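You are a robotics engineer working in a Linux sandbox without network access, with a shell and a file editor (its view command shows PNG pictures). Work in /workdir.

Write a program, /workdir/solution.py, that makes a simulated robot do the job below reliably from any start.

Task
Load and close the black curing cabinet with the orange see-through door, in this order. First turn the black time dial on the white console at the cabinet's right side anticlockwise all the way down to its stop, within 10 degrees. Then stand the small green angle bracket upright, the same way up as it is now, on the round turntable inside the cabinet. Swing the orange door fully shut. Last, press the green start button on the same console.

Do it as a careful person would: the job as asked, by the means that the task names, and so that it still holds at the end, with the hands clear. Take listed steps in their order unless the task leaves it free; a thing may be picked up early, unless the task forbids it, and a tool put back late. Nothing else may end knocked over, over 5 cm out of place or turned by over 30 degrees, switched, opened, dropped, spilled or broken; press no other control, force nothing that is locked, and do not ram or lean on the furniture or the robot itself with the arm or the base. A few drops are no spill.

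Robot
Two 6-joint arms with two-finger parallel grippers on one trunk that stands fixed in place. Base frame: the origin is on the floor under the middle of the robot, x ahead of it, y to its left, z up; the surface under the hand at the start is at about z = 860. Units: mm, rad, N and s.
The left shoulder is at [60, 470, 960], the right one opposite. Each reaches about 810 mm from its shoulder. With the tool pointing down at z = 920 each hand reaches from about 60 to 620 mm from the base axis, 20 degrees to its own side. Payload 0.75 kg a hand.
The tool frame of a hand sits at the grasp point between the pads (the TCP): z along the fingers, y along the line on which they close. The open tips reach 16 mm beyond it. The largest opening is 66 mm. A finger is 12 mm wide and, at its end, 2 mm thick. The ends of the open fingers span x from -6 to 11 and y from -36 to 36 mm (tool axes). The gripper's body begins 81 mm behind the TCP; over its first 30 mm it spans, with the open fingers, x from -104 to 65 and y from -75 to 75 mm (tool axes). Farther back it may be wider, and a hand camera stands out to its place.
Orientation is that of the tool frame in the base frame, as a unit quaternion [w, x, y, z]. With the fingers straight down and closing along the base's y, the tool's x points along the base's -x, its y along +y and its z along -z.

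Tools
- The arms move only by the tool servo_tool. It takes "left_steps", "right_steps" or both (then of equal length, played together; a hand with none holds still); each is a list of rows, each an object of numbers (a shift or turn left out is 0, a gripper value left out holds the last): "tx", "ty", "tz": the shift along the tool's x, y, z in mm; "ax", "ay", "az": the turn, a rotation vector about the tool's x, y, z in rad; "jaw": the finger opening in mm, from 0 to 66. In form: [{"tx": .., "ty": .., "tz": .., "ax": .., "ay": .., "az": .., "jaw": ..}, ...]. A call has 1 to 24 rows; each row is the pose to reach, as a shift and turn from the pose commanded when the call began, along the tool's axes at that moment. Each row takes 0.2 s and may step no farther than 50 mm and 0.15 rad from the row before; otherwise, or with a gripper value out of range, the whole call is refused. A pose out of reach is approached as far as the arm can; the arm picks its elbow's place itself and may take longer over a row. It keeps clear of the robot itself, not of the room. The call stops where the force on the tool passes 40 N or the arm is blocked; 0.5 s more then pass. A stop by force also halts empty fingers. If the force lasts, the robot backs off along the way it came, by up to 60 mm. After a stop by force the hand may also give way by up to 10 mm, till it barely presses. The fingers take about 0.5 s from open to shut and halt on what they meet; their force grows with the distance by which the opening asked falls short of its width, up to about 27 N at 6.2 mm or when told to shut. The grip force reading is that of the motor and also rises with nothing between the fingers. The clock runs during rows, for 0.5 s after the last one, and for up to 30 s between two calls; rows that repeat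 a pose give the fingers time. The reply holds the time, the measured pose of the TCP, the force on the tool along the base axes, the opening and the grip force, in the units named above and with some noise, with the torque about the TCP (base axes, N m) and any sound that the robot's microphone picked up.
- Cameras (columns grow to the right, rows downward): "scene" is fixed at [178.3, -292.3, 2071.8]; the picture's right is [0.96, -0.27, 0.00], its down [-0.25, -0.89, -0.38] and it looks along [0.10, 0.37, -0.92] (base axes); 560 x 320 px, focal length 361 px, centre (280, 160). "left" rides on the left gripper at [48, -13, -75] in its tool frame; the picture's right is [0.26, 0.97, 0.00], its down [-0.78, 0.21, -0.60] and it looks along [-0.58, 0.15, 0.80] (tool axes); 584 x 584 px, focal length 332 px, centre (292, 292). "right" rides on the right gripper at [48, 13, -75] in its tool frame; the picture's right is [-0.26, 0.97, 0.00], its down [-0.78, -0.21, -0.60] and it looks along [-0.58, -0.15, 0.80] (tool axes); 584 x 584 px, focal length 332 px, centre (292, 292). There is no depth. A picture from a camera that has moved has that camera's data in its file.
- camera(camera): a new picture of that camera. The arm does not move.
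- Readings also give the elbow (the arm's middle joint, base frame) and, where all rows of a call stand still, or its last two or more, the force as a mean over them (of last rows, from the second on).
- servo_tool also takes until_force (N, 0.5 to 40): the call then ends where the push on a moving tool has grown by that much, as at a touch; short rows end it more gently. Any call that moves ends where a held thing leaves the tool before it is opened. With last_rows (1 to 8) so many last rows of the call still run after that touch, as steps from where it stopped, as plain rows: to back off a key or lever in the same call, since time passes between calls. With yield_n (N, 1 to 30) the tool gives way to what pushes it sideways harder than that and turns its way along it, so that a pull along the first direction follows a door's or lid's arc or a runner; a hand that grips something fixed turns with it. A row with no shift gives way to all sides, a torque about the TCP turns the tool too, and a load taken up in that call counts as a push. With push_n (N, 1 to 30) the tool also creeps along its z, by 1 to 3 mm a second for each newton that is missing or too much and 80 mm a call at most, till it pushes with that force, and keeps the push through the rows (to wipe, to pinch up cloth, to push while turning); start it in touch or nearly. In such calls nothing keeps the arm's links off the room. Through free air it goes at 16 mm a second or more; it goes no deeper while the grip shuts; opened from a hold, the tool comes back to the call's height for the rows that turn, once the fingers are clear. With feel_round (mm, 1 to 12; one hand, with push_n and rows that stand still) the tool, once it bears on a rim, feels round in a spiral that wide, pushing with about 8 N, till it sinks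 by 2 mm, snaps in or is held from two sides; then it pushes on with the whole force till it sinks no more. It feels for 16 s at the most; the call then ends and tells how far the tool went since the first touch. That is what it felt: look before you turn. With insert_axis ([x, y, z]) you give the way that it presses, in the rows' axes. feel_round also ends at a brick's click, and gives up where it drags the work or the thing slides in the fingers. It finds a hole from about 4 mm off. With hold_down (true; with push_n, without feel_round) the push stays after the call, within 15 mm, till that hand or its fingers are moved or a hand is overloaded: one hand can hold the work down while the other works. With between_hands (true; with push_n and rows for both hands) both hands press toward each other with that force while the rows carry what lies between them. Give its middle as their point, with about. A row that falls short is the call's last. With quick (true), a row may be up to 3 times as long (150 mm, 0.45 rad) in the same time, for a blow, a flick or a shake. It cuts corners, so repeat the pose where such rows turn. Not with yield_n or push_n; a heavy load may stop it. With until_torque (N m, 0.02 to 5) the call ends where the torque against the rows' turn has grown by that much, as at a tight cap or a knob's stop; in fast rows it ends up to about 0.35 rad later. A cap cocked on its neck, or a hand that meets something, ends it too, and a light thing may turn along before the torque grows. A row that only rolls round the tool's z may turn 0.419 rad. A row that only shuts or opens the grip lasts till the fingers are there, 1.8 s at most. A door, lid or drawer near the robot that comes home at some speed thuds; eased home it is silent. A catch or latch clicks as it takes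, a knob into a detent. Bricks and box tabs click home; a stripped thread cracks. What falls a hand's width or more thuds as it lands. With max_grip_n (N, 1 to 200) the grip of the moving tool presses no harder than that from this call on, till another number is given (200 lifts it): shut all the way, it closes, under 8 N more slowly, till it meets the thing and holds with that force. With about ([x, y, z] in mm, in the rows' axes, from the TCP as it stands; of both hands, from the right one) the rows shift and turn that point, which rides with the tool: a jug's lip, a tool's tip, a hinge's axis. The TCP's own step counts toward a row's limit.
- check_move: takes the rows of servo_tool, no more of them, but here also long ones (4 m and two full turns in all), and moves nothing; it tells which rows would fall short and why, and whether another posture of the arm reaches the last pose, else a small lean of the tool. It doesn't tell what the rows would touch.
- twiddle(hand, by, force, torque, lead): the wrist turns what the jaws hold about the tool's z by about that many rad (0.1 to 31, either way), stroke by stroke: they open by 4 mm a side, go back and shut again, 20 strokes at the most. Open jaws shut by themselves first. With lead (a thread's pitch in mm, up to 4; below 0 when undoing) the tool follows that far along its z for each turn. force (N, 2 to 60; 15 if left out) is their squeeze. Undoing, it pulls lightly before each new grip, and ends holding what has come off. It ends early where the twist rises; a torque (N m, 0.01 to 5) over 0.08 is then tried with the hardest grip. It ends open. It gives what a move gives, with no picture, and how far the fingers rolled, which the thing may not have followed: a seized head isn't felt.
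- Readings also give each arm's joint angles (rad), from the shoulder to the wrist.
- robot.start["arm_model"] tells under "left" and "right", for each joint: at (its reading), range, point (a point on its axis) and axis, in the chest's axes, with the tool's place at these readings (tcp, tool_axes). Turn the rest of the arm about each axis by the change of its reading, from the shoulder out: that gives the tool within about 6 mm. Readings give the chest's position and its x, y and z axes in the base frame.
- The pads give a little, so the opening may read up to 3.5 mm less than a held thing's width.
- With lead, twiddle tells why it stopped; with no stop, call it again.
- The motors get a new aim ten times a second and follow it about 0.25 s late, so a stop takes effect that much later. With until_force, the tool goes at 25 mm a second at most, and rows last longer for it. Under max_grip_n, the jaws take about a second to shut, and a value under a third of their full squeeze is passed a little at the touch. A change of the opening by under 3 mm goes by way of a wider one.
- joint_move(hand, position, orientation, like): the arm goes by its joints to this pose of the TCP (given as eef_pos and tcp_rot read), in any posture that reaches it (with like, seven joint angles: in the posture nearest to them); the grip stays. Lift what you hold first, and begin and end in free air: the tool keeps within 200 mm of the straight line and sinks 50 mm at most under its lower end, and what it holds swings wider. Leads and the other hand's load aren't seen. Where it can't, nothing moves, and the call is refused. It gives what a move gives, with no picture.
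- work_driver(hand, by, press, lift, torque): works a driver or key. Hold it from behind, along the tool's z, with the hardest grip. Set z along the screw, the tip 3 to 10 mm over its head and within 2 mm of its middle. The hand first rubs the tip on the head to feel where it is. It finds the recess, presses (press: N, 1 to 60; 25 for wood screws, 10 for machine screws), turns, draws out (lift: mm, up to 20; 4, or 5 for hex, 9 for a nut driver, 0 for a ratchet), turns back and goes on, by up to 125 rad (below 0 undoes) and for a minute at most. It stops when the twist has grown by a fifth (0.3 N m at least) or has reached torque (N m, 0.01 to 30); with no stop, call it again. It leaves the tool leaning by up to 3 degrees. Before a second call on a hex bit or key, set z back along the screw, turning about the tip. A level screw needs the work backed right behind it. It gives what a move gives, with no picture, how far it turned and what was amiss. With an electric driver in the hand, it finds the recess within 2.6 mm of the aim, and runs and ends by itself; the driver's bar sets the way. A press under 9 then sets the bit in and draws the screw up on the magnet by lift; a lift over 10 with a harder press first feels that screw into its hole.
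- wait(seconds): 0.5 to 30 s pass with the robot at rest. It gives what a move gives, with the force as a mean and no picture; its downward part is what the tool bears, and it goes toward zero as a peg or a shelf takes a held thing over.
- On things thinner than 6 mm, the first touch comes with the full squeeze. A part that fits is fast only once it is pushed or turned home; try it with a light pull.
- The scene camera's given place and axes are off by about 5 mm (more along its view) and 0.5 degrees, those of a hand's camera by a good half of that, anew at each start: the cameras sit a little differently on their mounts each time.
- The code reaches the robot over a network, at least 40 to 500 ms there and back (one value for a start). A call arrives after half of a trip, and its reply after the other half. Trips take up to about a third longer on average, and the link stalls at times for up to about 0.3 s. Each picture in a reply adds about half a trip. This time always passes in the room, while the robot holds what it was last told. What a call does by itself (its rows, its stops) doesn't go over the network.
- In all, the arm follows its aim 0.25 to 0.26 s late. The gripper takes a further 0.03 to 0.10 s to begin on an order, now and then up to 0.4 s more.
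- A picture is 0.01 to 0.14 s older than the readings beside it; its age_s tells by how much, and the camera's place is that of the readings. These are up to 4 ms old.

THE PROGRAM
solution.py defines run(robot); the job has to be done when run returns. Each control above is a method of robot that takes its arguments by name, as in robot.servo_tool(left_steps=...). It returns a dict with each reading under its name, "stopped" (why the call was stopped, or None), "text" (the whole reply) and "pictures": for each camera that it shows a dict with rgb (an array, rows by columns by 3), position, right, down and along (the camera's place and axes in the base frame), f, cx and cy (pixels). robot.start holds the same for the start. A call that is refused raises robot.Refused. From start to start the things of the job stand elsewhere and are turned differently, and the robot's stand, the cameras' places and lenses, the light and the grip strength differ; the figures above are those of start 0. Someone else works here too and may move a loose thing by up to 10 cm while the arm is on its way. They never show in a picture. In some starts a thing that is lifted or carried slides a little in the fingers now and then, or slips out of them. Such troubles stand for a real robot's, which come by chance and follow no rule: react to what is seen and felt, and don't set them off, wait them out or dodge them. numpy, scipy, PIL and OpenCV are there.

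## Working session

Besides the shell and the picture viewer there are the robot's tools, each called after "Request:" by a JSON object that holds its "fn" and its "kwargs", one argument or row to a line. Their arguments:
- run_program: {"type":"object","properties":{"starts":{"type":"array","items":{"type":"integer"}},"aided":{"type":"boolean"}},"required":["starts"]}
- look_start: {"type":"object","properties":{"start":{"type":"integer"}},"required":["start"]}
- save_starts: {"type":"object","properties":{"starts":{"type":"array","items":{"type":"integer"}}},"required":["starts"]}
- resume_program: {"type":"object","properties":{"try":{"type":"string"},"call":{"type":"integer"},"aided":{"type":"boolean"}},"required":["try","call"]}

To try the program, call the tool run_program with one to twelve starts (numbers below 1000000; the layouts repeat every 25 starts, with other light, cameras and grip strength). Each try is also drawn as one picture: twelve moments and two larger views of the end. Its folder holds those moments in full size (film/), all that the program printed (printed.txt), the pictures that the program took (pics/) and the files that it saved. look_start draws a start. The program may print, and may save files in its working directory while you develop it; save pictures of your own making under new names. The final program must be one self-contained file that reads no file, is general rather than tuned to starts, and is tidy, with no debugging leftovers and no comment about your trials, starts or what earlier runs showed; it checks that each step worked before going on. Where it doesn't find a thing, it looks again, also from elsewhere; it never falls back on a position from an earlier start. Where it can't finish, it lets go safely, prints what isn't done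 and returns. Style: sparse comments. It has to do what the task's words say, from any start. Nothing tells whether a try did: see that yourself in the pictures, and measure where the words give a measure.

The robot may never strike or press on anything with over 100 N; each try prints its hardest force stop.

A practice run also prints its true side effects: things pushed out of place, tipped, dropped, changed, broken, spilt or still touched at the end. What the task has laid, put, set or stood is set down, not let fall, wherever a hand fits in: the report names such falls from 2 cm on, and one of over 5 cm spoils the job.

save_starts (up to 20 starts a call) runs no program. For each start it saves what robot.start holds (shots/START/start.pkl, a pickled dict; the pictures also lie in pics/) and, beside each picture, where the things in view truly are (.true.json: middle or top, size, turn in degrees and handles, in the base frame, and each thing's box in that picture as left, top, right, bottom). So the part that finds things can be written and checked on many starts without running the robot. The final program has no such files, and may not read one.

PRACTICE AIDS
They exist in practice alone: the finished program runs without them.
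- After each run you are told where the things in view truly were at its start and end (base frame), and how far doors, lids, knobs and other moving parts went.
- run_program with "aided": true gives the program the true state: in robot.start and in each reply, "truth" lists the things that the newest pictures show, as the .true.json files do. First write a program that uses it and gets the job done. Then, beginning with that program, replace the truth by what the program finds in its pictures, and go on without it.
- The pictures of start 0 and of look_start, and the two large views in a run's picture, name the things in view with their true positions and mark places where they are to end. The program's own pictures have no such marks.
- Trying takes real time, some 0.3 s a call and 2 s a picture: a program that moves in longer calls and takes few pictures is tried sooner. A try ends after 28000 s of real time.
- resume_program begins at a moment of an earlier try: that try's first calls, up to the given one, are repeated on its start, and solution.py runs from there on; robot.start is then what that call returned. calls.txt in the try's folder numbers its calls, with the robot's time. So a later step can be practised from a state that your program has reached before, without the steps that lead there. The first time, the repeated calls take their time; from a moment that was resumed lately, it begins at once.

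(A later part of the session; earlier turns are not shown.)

View /tmp/v/a.png

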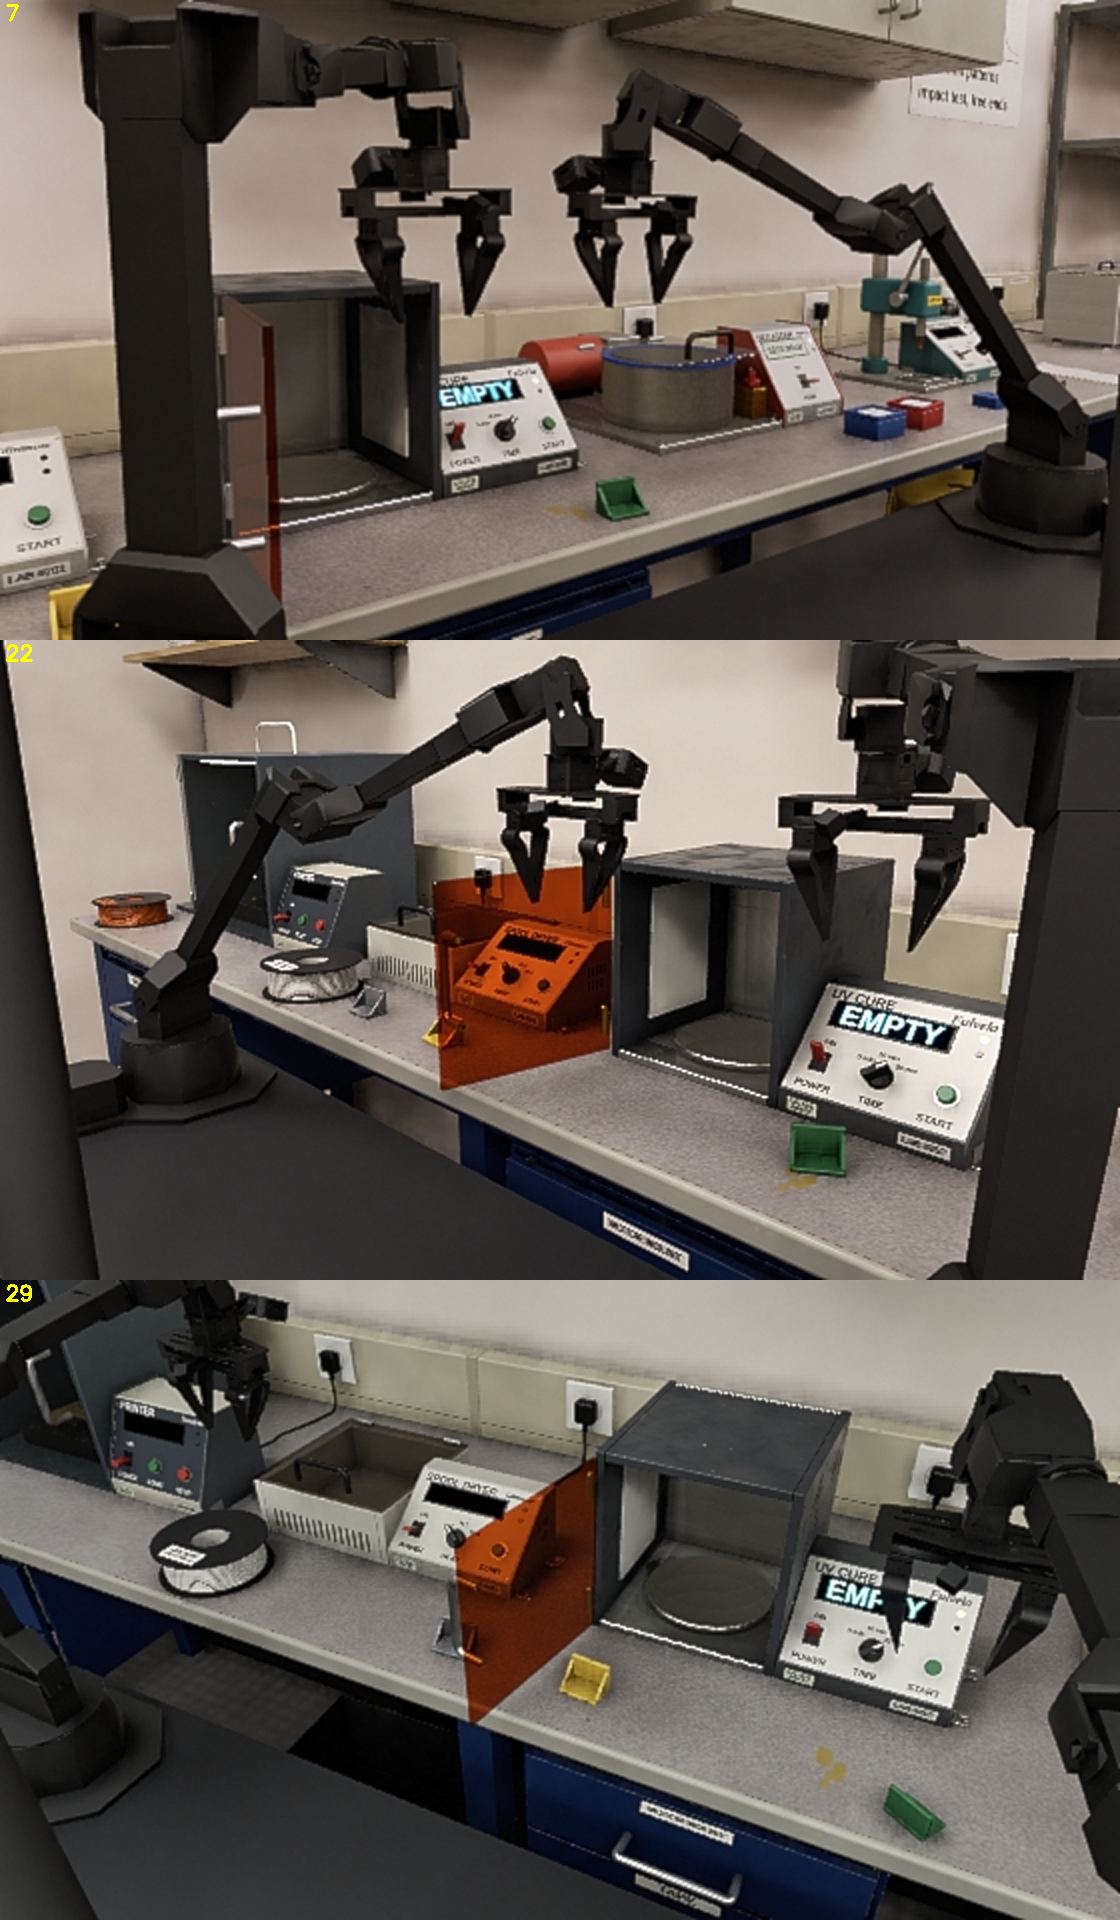

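```bash
cd /workdir; mkdir -p dev; cat > dev/base0.py <<'E'
import numpy as np, time, pickle
from scipy.spatial.transform import Rotation as Rot
def q2R(q): return Rot.from_quat([q[1],q[2],q[3],q[0]]).as_matrix()
def toolR(yaw,pitch,roll=0):
    yaw,pitch,roll=np.radians([yaw,pitch,roll])
    z=np.array([np.cos(pitch),0,-np.sin(pitch)]); y=np.array([0,1.,0]); R=np.c_[np.cross(y,z),y,z]
    return Rot.from_rotvec([0,0,yaw]).as_matrix()@R@Rot.from_rotvec([0,0,roll]).as_matrix()
LOG=[]
class Arm:
    def __init__(s,robot,side):
        s.r=robot; s.side=side; s.last=robot.start
        s.R,s.p=s.meas()
    def meas(s): return q2R(s.last[s.side+'_tcp_rot']),np.array(s.last[s.side+'_eef_pos'])
    def go(s,R,p,jaw=None,v=30,w=0.12,hold=0,tag='',**kw):
        p=np.array(p,float)
        d=s.R.T@(p-s.p); a=Rot.from_matrix(s.R.T@R).as_rotvec()
        n=int(max(1,np.ceil(np.linalg.norm(d)/v),np.ceil(np.linalg.norm(a)/w)))
        if n+hold>24:
            s.go(s.R@Rot.from_rotvec(a/2).as_matrix(),(p+s.p)/2,jaw,v,w,0,tag,**kw); return s.go(R,p,jaw,v,w,hold,tag,**kw)
        rows=[]
        for i in list(range(1,n+1))+[n]*hold:
            r=dict(zip(['tx','ty','tz','ax','ay','az'],map(float,np.r_[d,a]*i/n)))
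            if jaw is not None: r['jaw']=jaw
            rows.append(r)
        s.last=s.r.servo_tool(**{s.side+'_steps':rows},**kw)
        s.R,s.p=R,p
        Rm,pm=s.meas()
        print(tag,s.side,'t',s.last['clock'],'cmd',p.round(),'err',(pm-p).round(1),np.degrees(Rot.from_matrix(Rm@R.T).as_rotvec()).round(1),'F',s.last[s.side+'_ft_force'],'q',s.last[s.side+'_joint angles'],s.last['stopped'],list(s.last.get('pictures',{})))
        return s.last
    def shot(s,tag=''):
        r=s.r.camera(camera=s.side); LOG.append((tag,s.side,s.last,r)); return r
def truth(robot,name):
    return [t for t in robot.start['truth'] if name in t['name']]
E
cat dev/base0.py > solution.py; cat >> solution.py <<'E'
def run(robot):
    L,R=Arm(robot,'left'),Arm(robot,'right')
    print(type(robot.start['truth']), dir(robot))
    D=np.array([542.,-310,918]); n=np.array([-.743,0,.669])
    r=R.go(toolR(0,90),R.p+[0,0,40]); print(r['text']); print(r.keys())
    r=R.shot(); print(r['text']); print(r.keys())
    for pitch,d,yaw in [(80,200,0),(78,120,0),(78,70,0),(60,70,0),(42,110,0),(42,60,0),(42,40,0)]:
        R.go(toolR(yaw,pitch),D+n*d); R.shot()
    R.go(toolR(0,42,60),D+n*45); R.shot()
    R.go(toolR(0,42,0),D+n*100); R.shot()
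    R.go(toolR(20,65),[370,-200,1030]); R.shot()
    R.go(toolR(20,55),[400,-130,1000]); R.shot()
    R.go(toolR(10,40),[480,-100,950],jaw=48); R.shot()
    L.go(toolR(0,90),L.p+[0,0,80])
    L.go(toolR(-70,65),[300,230,1150]); L.shot()
    R.go(toolR(20,65),[370,-250,1050],jaw=0); R.shot()
    R.go(toolR(0,90),[380,-380,960],jaw=66); R.shot()
    R.go(toolR(0,90),[370,-390,925],jaw=66); R.shot()
    R.go(toolR(0,90),[300,-250,1130],jaw=66); R.shot()
    L.go(toolR(-90,45),[300,50,1230]); L.shot()
    pickle.dump(LOG,open('log.pkl','wb'))
E
```

```text
(no output)
```

Request:
{"fn": "run_program", "kwargs": {
  "starts": [4],
  "aided": true
}}

```text
start 4: the program ran to its end; ended at 41 s after 39 calls; force stops 0; side effects: none; picture: runs/004_start4/film.png
truly, at the start (base frame, mm): curing cabinet time dial middle [534.0, -310.0, 925.0], turned to 100.0 degrees (shut 0.0, open 100.0); resin bracket middle [366.0, -395.0, 878.0], turned 58.0 degrees; curing cabinet door middle [386.0, 46.0, 991.0], turned to 100.0 degrees (shut 0.0, open 105.0); curing cabinet start button middle [538.0, -377.0, 921.0], slid to -0.0 (shut 0.0, open 3.0); filament spool middle [405.0, 570.0, 885.0], turned -90.0 degrees; filament dryer lid middle [627.0, 465.0, 951.0], turned to -0.0 degrees (shut 0.0, open 92.0); filament printer stop button middle [507.0, 717.0, 927.0], slid to -0.0 (shut 0.0, open 3.0); curing cabinet power switch middle [536.0, -243.0, 931.0], turned to 44.0 degrees (shut 0.0, open 44.0); filament dryer start button middle [544.0, 183.0, 917.0], slid to -0.0 (shut 0.0, open 3.0); filament printer start button middle [507.0, 780.0, 927.0], slid to -0.0 (shut 0.0, open 3.0); resin bracket middle [395.0, 164.0, 878.0], turned -88.0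 degrees; resin bracket middle [395.0, -16.0, 878.0], turned -95.0 degrees
truly, at the end (base frame, mm): curing cabinet time dial middle [534.0, -310.0, 925.0], turned to 100.0 degrees (shut 0.0, open 100.0); resin bracket middle [366.0, -395.0, 878.0], turned 58.0 degrees; curing cabinet door middle [386.0, 46.0, 991.0], turned to 100.0 degrees (shut 0.0, open 105.0); curing cabinet start button middle [538.0, -377.0, 921.0], slid to -0.0 (shut 0.0, open 3.0); curing cabinet power switch middle [536.0, -243.0, 931.0], turned to 44.0 degrees (shut 0.0, open 44.0); resin bracket middle [395.0, -16.0, 878.0], turned -95.0 degrees; resin bracket middle [395.0, 164.0, 878.0], turned -88.0 degrees; filament dryer start button middle [544.0, 183.0, 917.0], slid to -0.0 (shut 0.0, open 3.0)
truly, parts that move: curing cabinet time dial turns from 0 (shut) to 100 (open) degrees: 100 at the start, 99.3 to 100 on the way, 100 at the end; curing cabinet door turns from 0 (shut) to 105 (open) degrees: 100 at the start, 100 to 100 on the way, 100 at the end; curing cabinet start button slides from 0 (shut) to 3 (open) mm: -0 at the start, -0 to -0 on the way, -0 at the end; filament dryer lid turns from 0 (shut) to 92 (open) degrees: -0 at the start, -0 to -0 on the way, -0 at the end; filament printer stop button slides from 0 (shut) to 3 (open) mm: -0 at the start, -0 to -0 on the way, -0 at the end; curing cabinet power switch turns from 0 (shut) to 44 (open) degrees: 44 at the start, 44 to 44 on the way, 44 at the end; filament dryer start button slides from 0 (shut) to 3 (open) mm: -0 at the start, -0 to -0 on the way, -0 at the end; filament printer start button slides from 0 (shut) to 3 (open) mm: -0 at the start, -0 to -0 on the way, -0 at the end
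087, 1.129, 0.422] None []
 right t 8.2 cmd [ 490. -310.  965.] err [  1.2   0.5 -11.2] [-0.5  1.8 -0.3] F [16.4, 7.3, 1.2] q [0.45, 0.133, 0.0, 1.85, -0.326, 0.738, 0.646] None []
 right t 10.0 cmd [ 460. -310.  992.] err [ 2.   0.3 -8.6] [-0.7  1.2 -0.3] F [13.6, 8.1, -0.4] q [0.565, -0.065, 0.0, 2.133, -0.908, 0.532, 1.241] None []
 right t 11.5 cmd [ 497. -310.  958.] err [-4.8  0.9 -1.4] [-0.2  0.5 -0.1] F [-12.7, -4.6, 0.9] q [0.515, 0.059, 0.0, 2.093, -1.042, 0.44, 1.36] None []
 right t 12.7 cmd [ 512. -310.  945.] err [-5.6  0.9 -1.7] [-0.3  0.5  0. ] F [-12.9, -4.6, 1.9] q [0.496, 0.12, 0.0, 2.065, -1.101, 0.407, 1.412] None []
 right t 15.5 cmd [ 509. -310.  948.] err [-1.4 -0.3 -6.7] [-0.6  1.   0.2] F [-5.2, -4.6, -3.8] q [0.49, 0.124, 0.0, 2.061, -1.075, 0.405, 2.424] None []
 right t 18.4 cmd [ 468. -310.  985.] err [ 2.5  1.  -8. ] [-0.2  1.  -0.3] F [12.2, 5.4, -2.6] q [0.55, -0.033, 0.0, 2.122, -0.934, 0.503, 1.267] None []
 right t 20.6 cmd [ 370. -200. 1030.] err [ 0.1 -3.5 -2. ] [-0.2 -0.2 -0.4] F [-7.3, -9.4, -6.3] q [0.805, -0.077, 0.0, 1.831, -0.229, 1.005, 0.545] None []
 right t 22.2 cmd [ 400. -130. 1000.] err [-1.8 -4.1 -0.9] [-0.8  0.6 -0.3] F [-8.2, -11.3, -2.6] q [0.913, 0.108, 0.0, 1.758, -0.442, 0.81, 0.798] None []
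 right t 24.1 cmd [ 480. -100.  950.] err [-2.2 -1.9 -1.9] [-0.5  0.5 -0.2] F [-10.1, -12.2, 1.2] q [0.908, 0.389, 0.0, 1.656, -1.009, 0.654, 1.431] None []
 left t 25.7 cmd [ 397.  470. 1188.] err [-4.8  1.3 -1. ] [ 0.1 -0.2 -0.1] F [-13.2, 0.2, -13.7] q [-0.002, -0.002, 0.0, 1.138, -0.002, 2.002, -0.005] None []
 left t 28.6 cmd [ 300.  230. 1150.] err [ 2.5  2.1 -1. ] [1.  0.3 0.4] F [7.0, -4.6, 8.6] q [0.648, -0.274, 0.0, 1.621, 0.22, 1.44, -0.557] None []
 right t 31.3 cmd [ 370. -250. 1050.] err [ 2.5  2.5 -5.5] [-0.3  0.4  0.4] F [9.4, 9.2, 2.8] q [0.691, -0.171, 0.0, 1.874, -0.162, 1.04, 0.389] None []
 right t 33.6 cmd [ 380. -380.  960.] err [1.5 2.5 4.6] [ 0.3 -1.1  0.1] F [0.9, 1.4, 3.9] q [0.281, -0.042, 0.0, 1.946, -0.002, 1.218, 0.278] None []
 right t 35.0 cmd [ 370. -390.  925.] err [1.2 3.5 4.2] [ 0.3 -0.6  0.2] F [1.4, 1.6, 6.6] q [0.26, -0.03, 0.0, 2.058, 0.003, 1.101, 0.255] None []
 right t 37.9 cmd [ 300. -250. 1130.] err [-1.8 -1.4 -1.4] [ 0.1 -0.3  0.1] F [-8.1, -10.3, -10.5] q [0.744, -0.099, 0.0, 1.456, -0.002, 1.78, 0.74] None []
 left t 40.3 cmd [ 300.   50. 1230.] err [-0.2  3.5 -1.9] [ 1.3 -0.5  0.5] F [-10.0, 12.4, -13.6] q [0.866, 0.106, 0.0, 1.051, 0.464, 1.372, -0.649] None []
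```

```bash
cd /workdir/runs/004_start4; ls . pics | head -80; head -50 printed.txt | cut -c1-330; head -5 calls.txt | cut -c1-300
```

```text
.:
calls.txt
film
film.png
log.pkl
pics
printed.txt
solution.py

pics:
000_left.json
000_left.png
000_right.json
000_right.png
000_scene.json
000_scene.png
002_right.json
002_right.png
004_right.json
004_right.png
006_right.json
006_right.png
009_right.json
009_right.png
011_right.json
011_right.png
013_right.json
013_right.png
016_right.json
016_right.png
018_right.json
018_right.png
021_right.json
021_right.png
023_right.json
023_right.png
026_right.json
026_right.png
028_right.json
028_right.png
030_right.json
030_right.png
034_left.json
034_left.png
037_right.json
037_right.png
039_right.json
039_right.png
041_right.json
041_right.png
044_right.json
044_right.png
046_left.json
046_left.png
<class 'list'> ['Refused', '__class__', '__delattr__', '__dict__', '__dir__', '__doc__', '__eq__', '__firstlineno__', '__format__', '__ge__', '__getattr__', '__getattribute__', '__getstate__', '__gt__', '__hash__', '__init__', '__init_subclass__', '__le__', '__lt__', '__module__', '__ne__', '__new__', '__reduce__', '__reduce_ex_
 right t 1.1 cmd [ 260. -361. 1151.] err [-1.2 -0.9 -0.9] [-0.1 -0.1 -0.2] F [-9.2, -3.4, -12.8] q [0.499, -0.393, 0.0, 1.658, -0.002, 1.878, 0.503] None []
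clock: 1.1
left_eef_pos: [396.5, 470.0, 1107.4]
left_tcp_rot: [-0.005, -0.002, 1.0, 0.0]
left_ft_force: [4.0, 0.0, 2.7]
left_moment: [0.1, 0.18, 0.07]
left_grip_width: 66.0
left_gripper_force: 0.1
left_joint angles: [0.0, -0.058, 0.0, 1.48, 0.0, 1.731, 0.003]
left_elbow: [101.3, 469.5, 1263.7]
right_eef_pos: [258.5, -362.2, 1150.5]
right_tcp_rot: [0.001, 0.002, 1.0, -0.001]
right_ft_force: [-9.2, -3.4, -12.8]
right_moment: [0.15, -0.37, -0.05]
right_grip_width: 66.0
right_gripper_force: 0.0
right_joint angles: [0.499, -0.393, 0.0, 1.658, -0.002, 1.878, 0.503]
right_elbow: [8.1, -497.8, 1260.6]
right joints allow a turn about the tool's z of: [2.443, -3.491]
chest position: [0.1, -0.1, 960.1]
chest axes: [[1.0, 0.0, 0.0], [0.0, 1.0, 0.0], [0.0, 0.0, 1.0]]
dict_keys(['stopped', 'text', 'clock', 'left_eef_pos', 'left_tcp_rot', 'left_ft_force', 'left_moment', 'left_grip_width', 'left_gripper_force', 'left_joint angles', 'left_elbow', 'right_eef_pos', 'right_tcp_rot', 'right_ft_force', 'right_moment', 'right_grip_width', 'right_gripper_force', 'right_joint angles', 'right_elbow', "ri
taken
dict_keys(['stopped', 'text', 'taken', 'truth', 'pictures'])
 right t 3.3 cmd [ 393. -310. 1052.] err [-4.2 -2.4 -0.1] [ 0.   0.9 -0.1] F [-11.7, -6.3, -5.6] q [0.487, -0.075, 0.0, 1.695, -0.075, 1.381, 0.497] None []
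 right t 5.0 cmd [ 453. -310.  998.] err [-5.9 -0.8 -2.6] [-0.1  0.7 -0.1] F [-14.1, -5.3, -3.9] q [0.431, 0.099, 0.0, 1.674, -0.089, 1.192, 0.457] None []
 right t 6.4 cmd [ 490. -310.  965.] err [-4.4 -0.9 -1.4] [-0.3  0.7 -0. ] F [-15.5, -5.4, -3.0] q [0.393, 0.239, 0.0, 1.595, -0.087, 1.129, 0.422] None []
 right t 8.2 cmd [ 490. -310.  965.] err [  1.2   0.5 -11.2] [-0.5  1.8 -0.3] F [16.4, 7.3, 1.2] q [0.45, 0.133, 0.0, 1.85, -0.326, 0.738, 0.646] None []
 right t 10.0 cmd [ 460. -310.  992.] err [ 2.   0.3 -8.6] [-0.7  1.2 -0.3] F [13.6, 8.1, -0.4] q [0.565, -0.065, 0.0, 2.133, -0.908, 0.532, 1.241] None []
 right t 11.5 cmd [ 497. -310.  958.] err [-4.8  0.9 -1.4] [-0.2  0.5 -0.1] F [-12.7, -4.6, 0.9] q [0.515, 0.059, 0.0, 2.093, -1.042, 0.44, 1.36] None []
 right t 12.7 cmd [ 512. -310.  945.] err [-5.6  0.9 -1.7] [-0.3  0.5  0. ] F [-12.9, -4.6, 1.9] q [0.496, 0.12, 0.0, 2.065, -1.101, 0.407, 1.412] None []
 right t 15.5 cmd [ 509. -310.  948.] err [-1.4 -0.3 -6.7] [-0.6  1.   0.2] F [-5.2, -4.6, -3.8] q [0.49, 0.124, 0.0, 2.061, -1.075, 0.405, 2.424] None []
 right t 18.4 cmd [ 468. -310.  985.] err [ 2.5  1.  -8. ] [-0.2  1.  -0.3] F [12.2, 5.4, -2.6] q [0.55, -0.033, 0.0, 2.122, -0.934, 0.503, 1.267] None []
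 right t 20.6 cmd [ 370. -200. 1030.] err [ 0.1 -3.5 -2. ] [-0.2 -0.2 -0.4] F [-7.3, -9.4, -6.3] q [0.805, -0.077, 0.0, 1.831, -0.229, 1.005, 0.545] None []
 right t 22.2 cmd [ 400. -130. 1000.] err [-1.8 -4.1 -0.9] [-0.8  0.6 -0.3] F [-8.2, -11.3, -2.6] q [0.913, 0.108, 0.0, 1.758, -0.442, 0.81, 0.798] None []
 right t 24.1 cmd [ 480. -100.  950.] err [-2.2 -1.9 -1.9] [-0.5  0.5 -0.2] F [-10.1, -12.2, 1.2] q [0.908, 0.389, 0.0, 1.656, -1.009, 0.654, 1.431] None []
 left t 25.7 cmd [ 397.  470. 1188.] err [-4.8  1.3 -1. ] [ 0.1 -0.2 -0.1] F [-13.2, 0.2, -13.7] q [-0.002, -0.002, 0.0, 1.138, -0.002, 2.002, -0.005] None []
 left t 28.6 cmd [ 300.  230. 1150.] err [ 2.5  2.1 -1. ] [1.  0.3 0.4] F [7.0, -4.6, 8.6] q [0.648, -0.274, 0.0, 1.621, 0.22, 1.44, -0.557] None []
 right t 31.3 cmd [ 370. -250. 1050.] err [ 2.5  2.5 -5.5] [-0.3  0.4  0.4] F [9.4, 9.2, 2.8] q [0.691, -0.171, 0.0, 1.874, -0.162, 1.04, 0.389] None []
 right t 33.6 cmd [ 380. -380.  960.] err [1.5 2.5 4.6] [ 0.3 -1.1  0.1] F [0.9, 1.4, 3.9] q [0.281, -0.042, 0.0, 1.946, -0.002, 1.218, 0.278] None []
 right t 35.0 cmd [ 370. -390.  925.] err [1.2 3.5 4.2] [ 0.3 -0.6  0.2] F [1.4, 1.6, 6.6] q [0.26, -0.03, 0.0, 2.058, 0.003, 1.101, 0.255] None []
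 right t 37.9 cmd [ 300. -250. 1130.] err [-1.8 -1.4 -1.4] [ 0.1 -0.3  0.1] F [-8.1, -10.3, -10.5] q [0.744, -0.099, 0.0, 1.456, -0.002, 1.78, 0.74] None []
 left t 40.3 cmd [ 300.   50. 1230.] err [-0.2  3.5 -1.9] [ 1.3 -0.5  0.5] F [-10.0, 12.4, -13.6] q [0.866, 0.106, 0.0, 1.051, 0.464, 1.372, -0.649] None []
1 1.1 s servo_tool
2 1.3 s camera
3 3.3 s servo_tool
4 3.5 s camera
5 5.0 s servo_tool
```

```bash
cd /workdir; cat > dev/m.py <<'E'
import sys,numpy as np,cv2,glob,os
# m.py out ncol scale files...
out,nc,sc=sys.argv[1],int(sys.argv[2]),float(sys.argv[3]); ims=[]
for f in sys.argv[4:]:
    im=cv2.imread(f)
    if ('left' in f or 'right' in f) and im.shape[0]==im.shape[1]: im=np.ascontiguousarray(im[::-1,::-1])
    im=cv2.resize(im,None,fx=sc,fy=sc,interpolation=cv2.INTER_CUBIC if sc>1 else cv2.INTER_AREA)
    cv2.putText(im,os.path.basename(f)[:-4],(5,16),0,0.5,(0,255,255),1); ims.append(im)
h=max(i.shape[0] for i in ims); w=max(i.shape[1] for i in ims)
ims=[np.pad(i,((0,h-i.shape[0]),(0,w-i.shape[1]),(0,0))) for i in ims]
while len(ims)%nc: ims.append(ims[0]*0)
cv2.imwrite(out,np.vstack([np.hstack(ims[i:i+nc]) for i in range(0,len(ims),nc)]))
E
cd runs/004_start4/pics; python3 ../../../dev/m.py /tmp/v/a.png 3 0.9 006_right.png 009_right.png 011_right.png 016_right.png 021_right.png 026_right.png 028_right.png 030_right.png 034_left.png 039_right.png 041_right.png 046_left.png
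```

```text
(no output)
```

View /tmp/v/a.png

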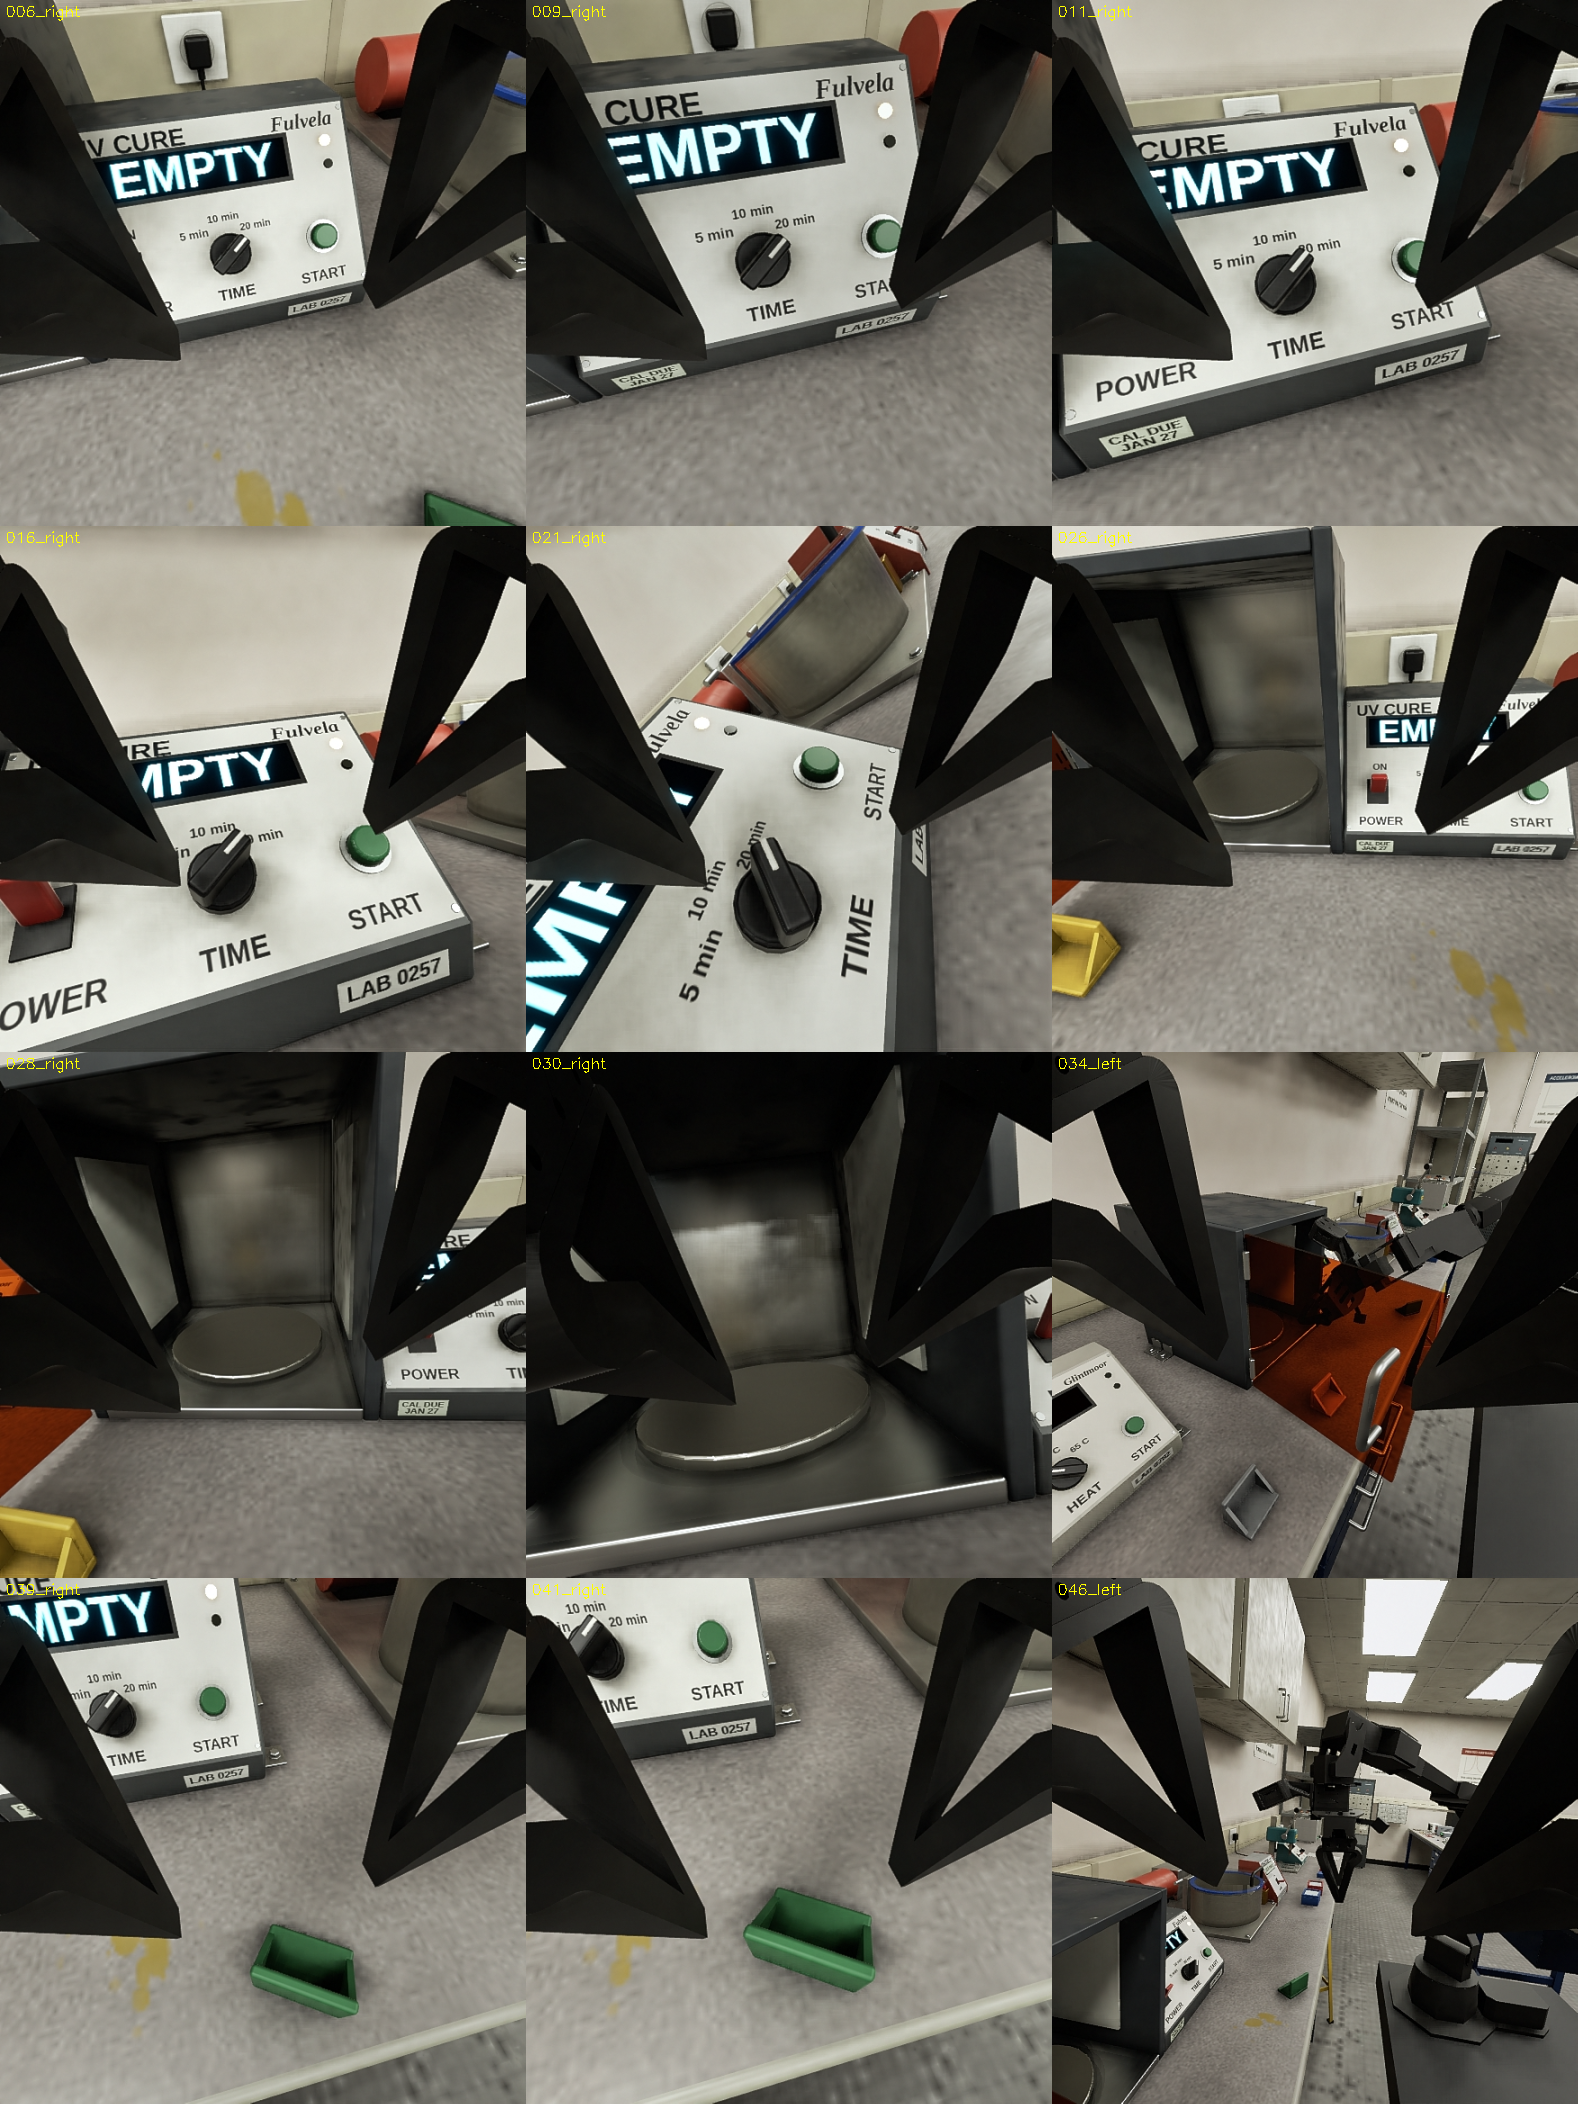

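```bash
cd /workdir/runs/004_start4/pics; python3 - <<'E'
import cv2,numpy as np
a=cv2.imread('002_right.png'); 
im=cv2.imread('/workdir/shots/7/pics/000_right.png')
c=cv2.resize(im[235:450,245:500],None,fx=5,fy=5,interpolation=cv2.INTER_CUBIC)
cv2.imwrite('/tmp/v/a.png',c)
E
```

```text
(no output)
```

View /tmp/v/a.png

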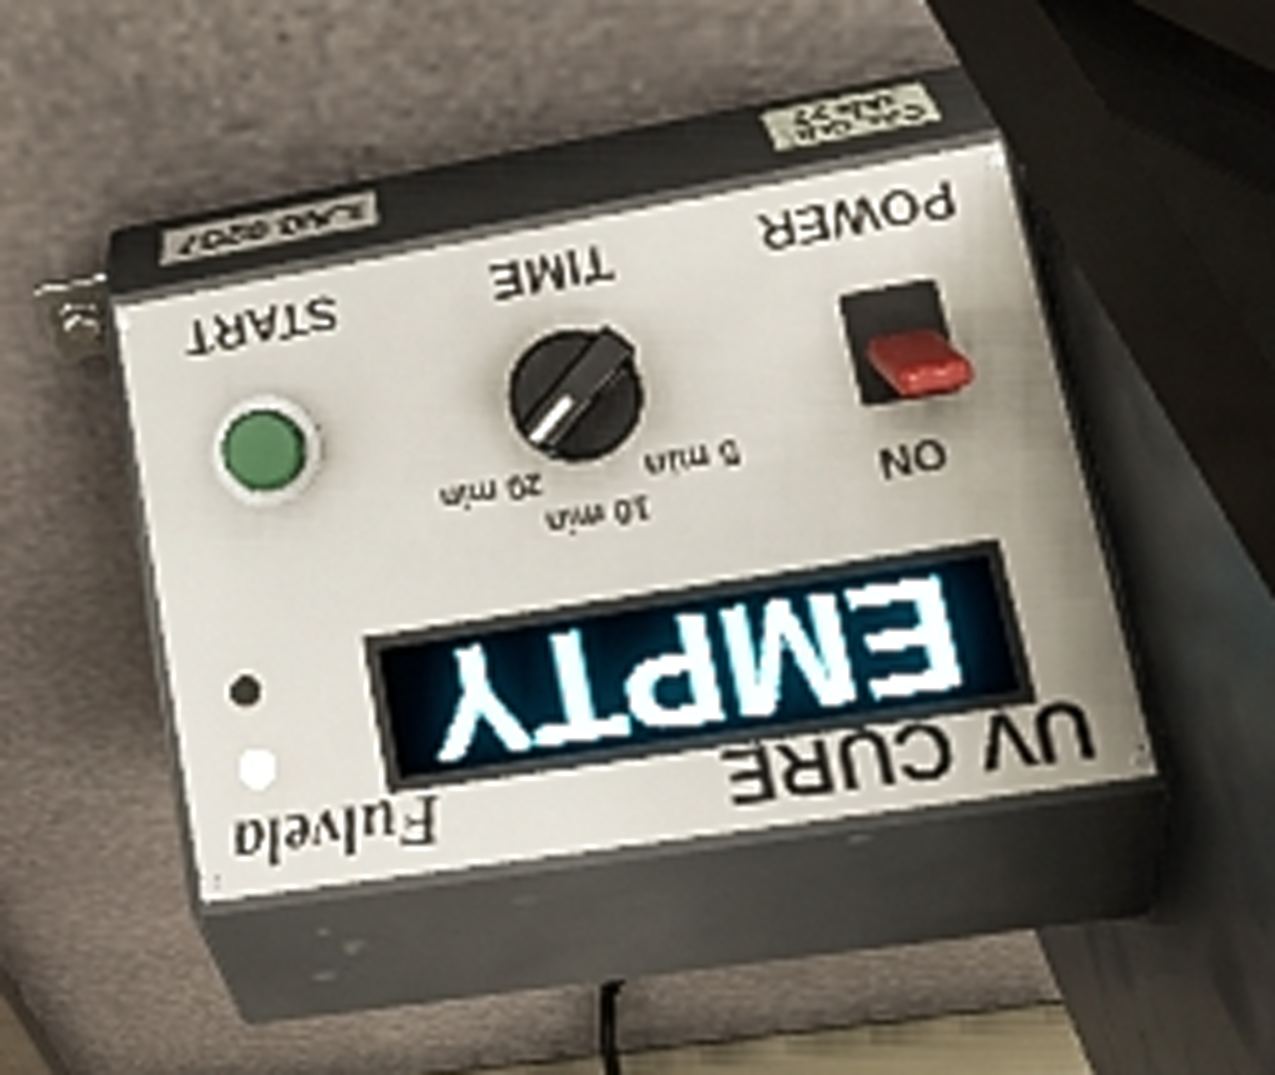

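```bash
cd /workdir; cat > dev/fit0.py <<'E'
import cv2,numpy as np,json
from scipy.optimize import least_squares
from scipy.spatial.transform import Rotation as Rot
def load(p):
    c=json.load(open(p+'.json')); c['rgb']=cv2.imread(p+'.png')[:,:,::-1]; return c
c=load('shots/7/pics/000_right')
pts=np.array([(115,305),(1003,140),(1158,776),(200,903),(362,637),(998,540),(1035,699),(388,792),(576,396),(265,450)])/5+[245,235]
a=np.radians(48); P=np.array([[0,-1,0],[np.cos(a),0,np.sin(a)],[-np.sin(a),0,np.cos(a)]]).T
D=np.array([492,-10,918.])
Rc=np.c_[c['right'],c['down'],c['along']]; pc=np.array(c['position'])
def res(x):
    R=Rot.from_rotvec(x[:3]).as_matrix()@Rc; p=pc+x[3:6]
    u0,u1,v0,v1,a0,a1,b0,b1=x[6:]
    M=np.array([[u1,v0,0],[u0,v0,0],[u0,v1,0],[u1,v1,0],[a1,b0,1],[a0,b0,1],[a0,b1,1],[a1,b1,1],[0,0,3],[67,0,8]])
    X=(D+M@P.T-p)@R
    return (X[:,:2]/X[:,2:]*c['f']+292-pts).ravel()
r=least_squares(res,np.r_[np.zeros(6),-97,97,-35,90,-80,50,40,75]); print(r.x.round(2),np.degrees(r.x[:3]),r.fun.round(2))
x=r.x; R=Rot.from_rotvec(x[:3]).as_matrix()@Rc; p=pc+x[3:6]
u,v=np.meshgrid(np.arange(-120,120,.2),np.arange(110,-60,-.2))
X=(D+np.stack([u,v,0*u],-1)@P.T-p)@R; m=(X[...,:2]/X[...,2:]*c['f']+291.5).astype('f4')
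im=cv2.remap(c['rgb'][:,:,::-1],m[...,0],m[...,1],cv2.INTER_CUBIC)
for k in range(-120,120,20): cv2.line(im,((k+120)*5,0),((k+120)*5,12),(0,0,255)); cv2.putText(im,str(k),((k+120)*5,24),0,.4,(0,0,255))
for k in range(-60,110,20): cv2.line(im,(0,(110-k)*5),(12,(110-k)*5),(0,0,255)); cv2.putText(im,str(k),(14,(110-k)*5),0,.4,(0,0,255))
cv2.imwrite('/tmp/v/a.png',im)
E
python3 dev/fit0.py
```

```text
[ 1.000e-02 -4.000e-02  3.000e-02  5.000e-02 -2.820e+00 -2.510e+00
 -9.680e+01  9.700e+01 -3.831e+01  9.215e+01 -7.725e+01  5.368e+01
  4.259e+01  7.459e+01] [ 0.48585101 -2.30007065  1.60955644] [-0.28 -0.02 -0.1   0.08  0.1  -0.05  0.25 -0.01  0.02  0.05 -0.05 -0.04
  0.08  0.21 -0.05 -0.23  0.04  0.27 -0.04 -0.27]
```

View /tmp/v/a.png

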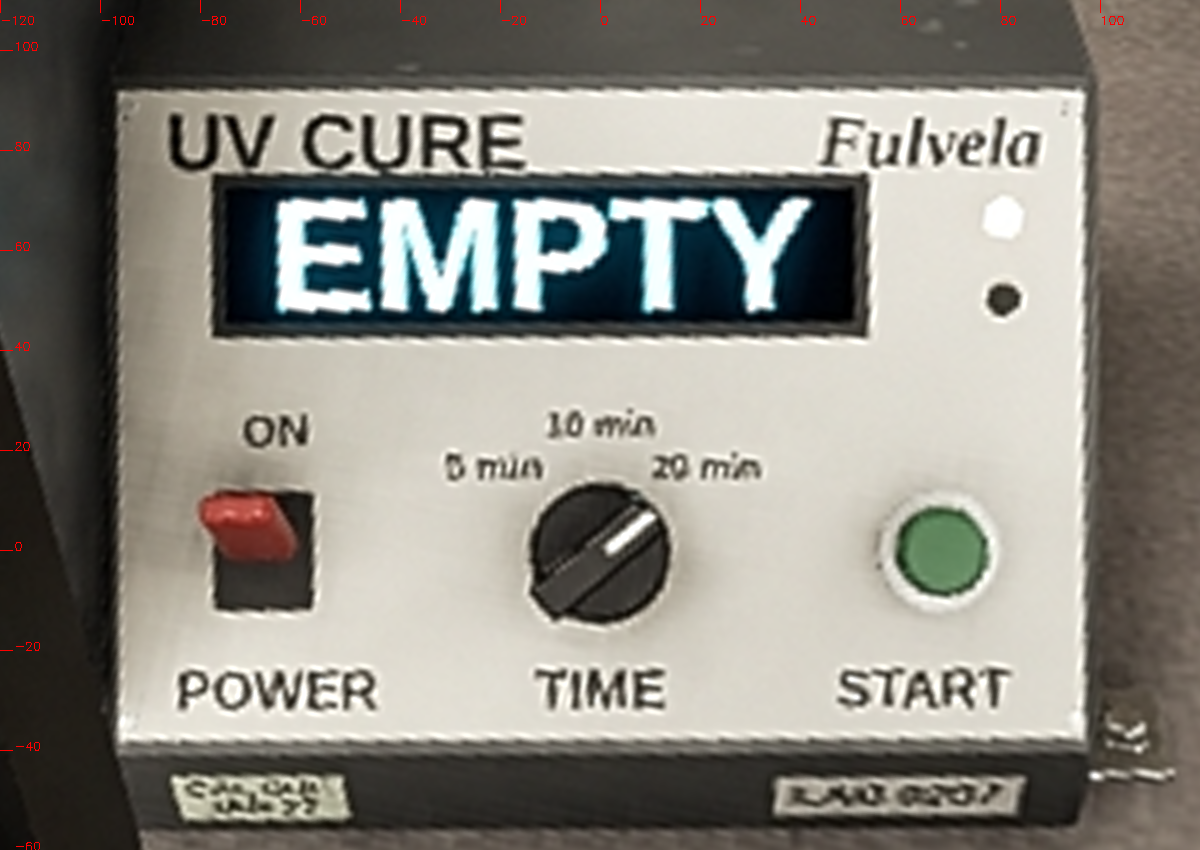

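```bash
cd /workdir; cat dev/base0.py > solution.py; cat >> solution.py <<'E'
def R2q(R):
    q=Rot.from_matrix(R).as_quat(); return [float(x) for x in (q[3],q[0],q[1],q[2])]
MOV=[]
def run(robot):
    L,R=Arm(robot,'left'),Arm(robot,'right')
    D=np.array([t for t in robot.start['truth'] if t['name']=='curing cabinet time dial'][0]['pivot']); n=np.array([-.743,0,.669])
    A=R if D[1]<-100 else L
    B=L if A is R else R
    sg=1 if A is R else -1
    def go(Rm,p,**k):
        r=A.go(Rm,p,**k); MOV.append((A.side,Rm,np.array(p,float),{k:v for k,v in r.items() if k!='truth'}))
    B.go(B.R,B.p+[0,0,60]); A.go(A.R,A.p+[0,0,50])
    B.go(toolR(0,90),[250,500*sg,1200])
    p=D+[-220,0,230]; A.last=robot.joint_move(hand=A.side,position=[float(x) for x in p],orientation=R2q(toolR(0,80))); A.R,A.p=toolR(0,80),p
    print(A.last['text']); A.shot()
    for j in (44,22,0,66): go(A.R,A.p,jaw=j,hold=3); A.shot('jaw%d'%j)
    rng=np.random.default_rng(int(abs(D[0]+D[1])))
    for i in range(16):
        yaw=rng.uniform(-15,35)*sg; pitch=rng.uniform(50,88); roll=rng.uniform(-30,30); d=rng.uniform(110,200)
        Rm=toolR(yaw,pitch,roll)
        look=Rm@[-.58,-.15*sg,.8]
        p=D+[0,-5,15]-look*(d+90)-Rm@[48,13*sg,-75]
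        p[2]=max(p[2],960); p[0]=min(p[0],D[0]-85)
        go(Rm,p); A.shot()
    go(toolR(0,70),D+n*140); A.shot()
    for d in (100,70): go(toolR(0,42,50),D+n*d); A.shot()
    for dd in ([0,0,3],[0,0,3],[0,0,3],[0,0,3],[0,0,-3],[0,0,-3],[0,0,-3],[0,0,-3],[0,3,0],[0,3,0],[0,3,0],[0,-3,0],[0,-3,0],[0,-3,0],[0,-3,0],[-3,0,0],[-3,0,0],[-3,0,0],[-3,0,0],[-3,0,0]):
        go(A.R,A.p+dd,tag='small')
    A.shot()
    r=robot.wait(seconds=3); print(r['text'])
    go(toolR(0,42,-50),D+n*90); A.shot()
    go(toolR(0,70),D+n*140)
    go(toolR(10*sg,70),D+[-190,150,140]); A.shot()
    go(toolR(10*sg,50),D+[-170,170,100]); A.shot()
    pickle.dump((LOG,MOV,robot.start),open('log.pkl','wb'))
E
```

```text
(no output)
```

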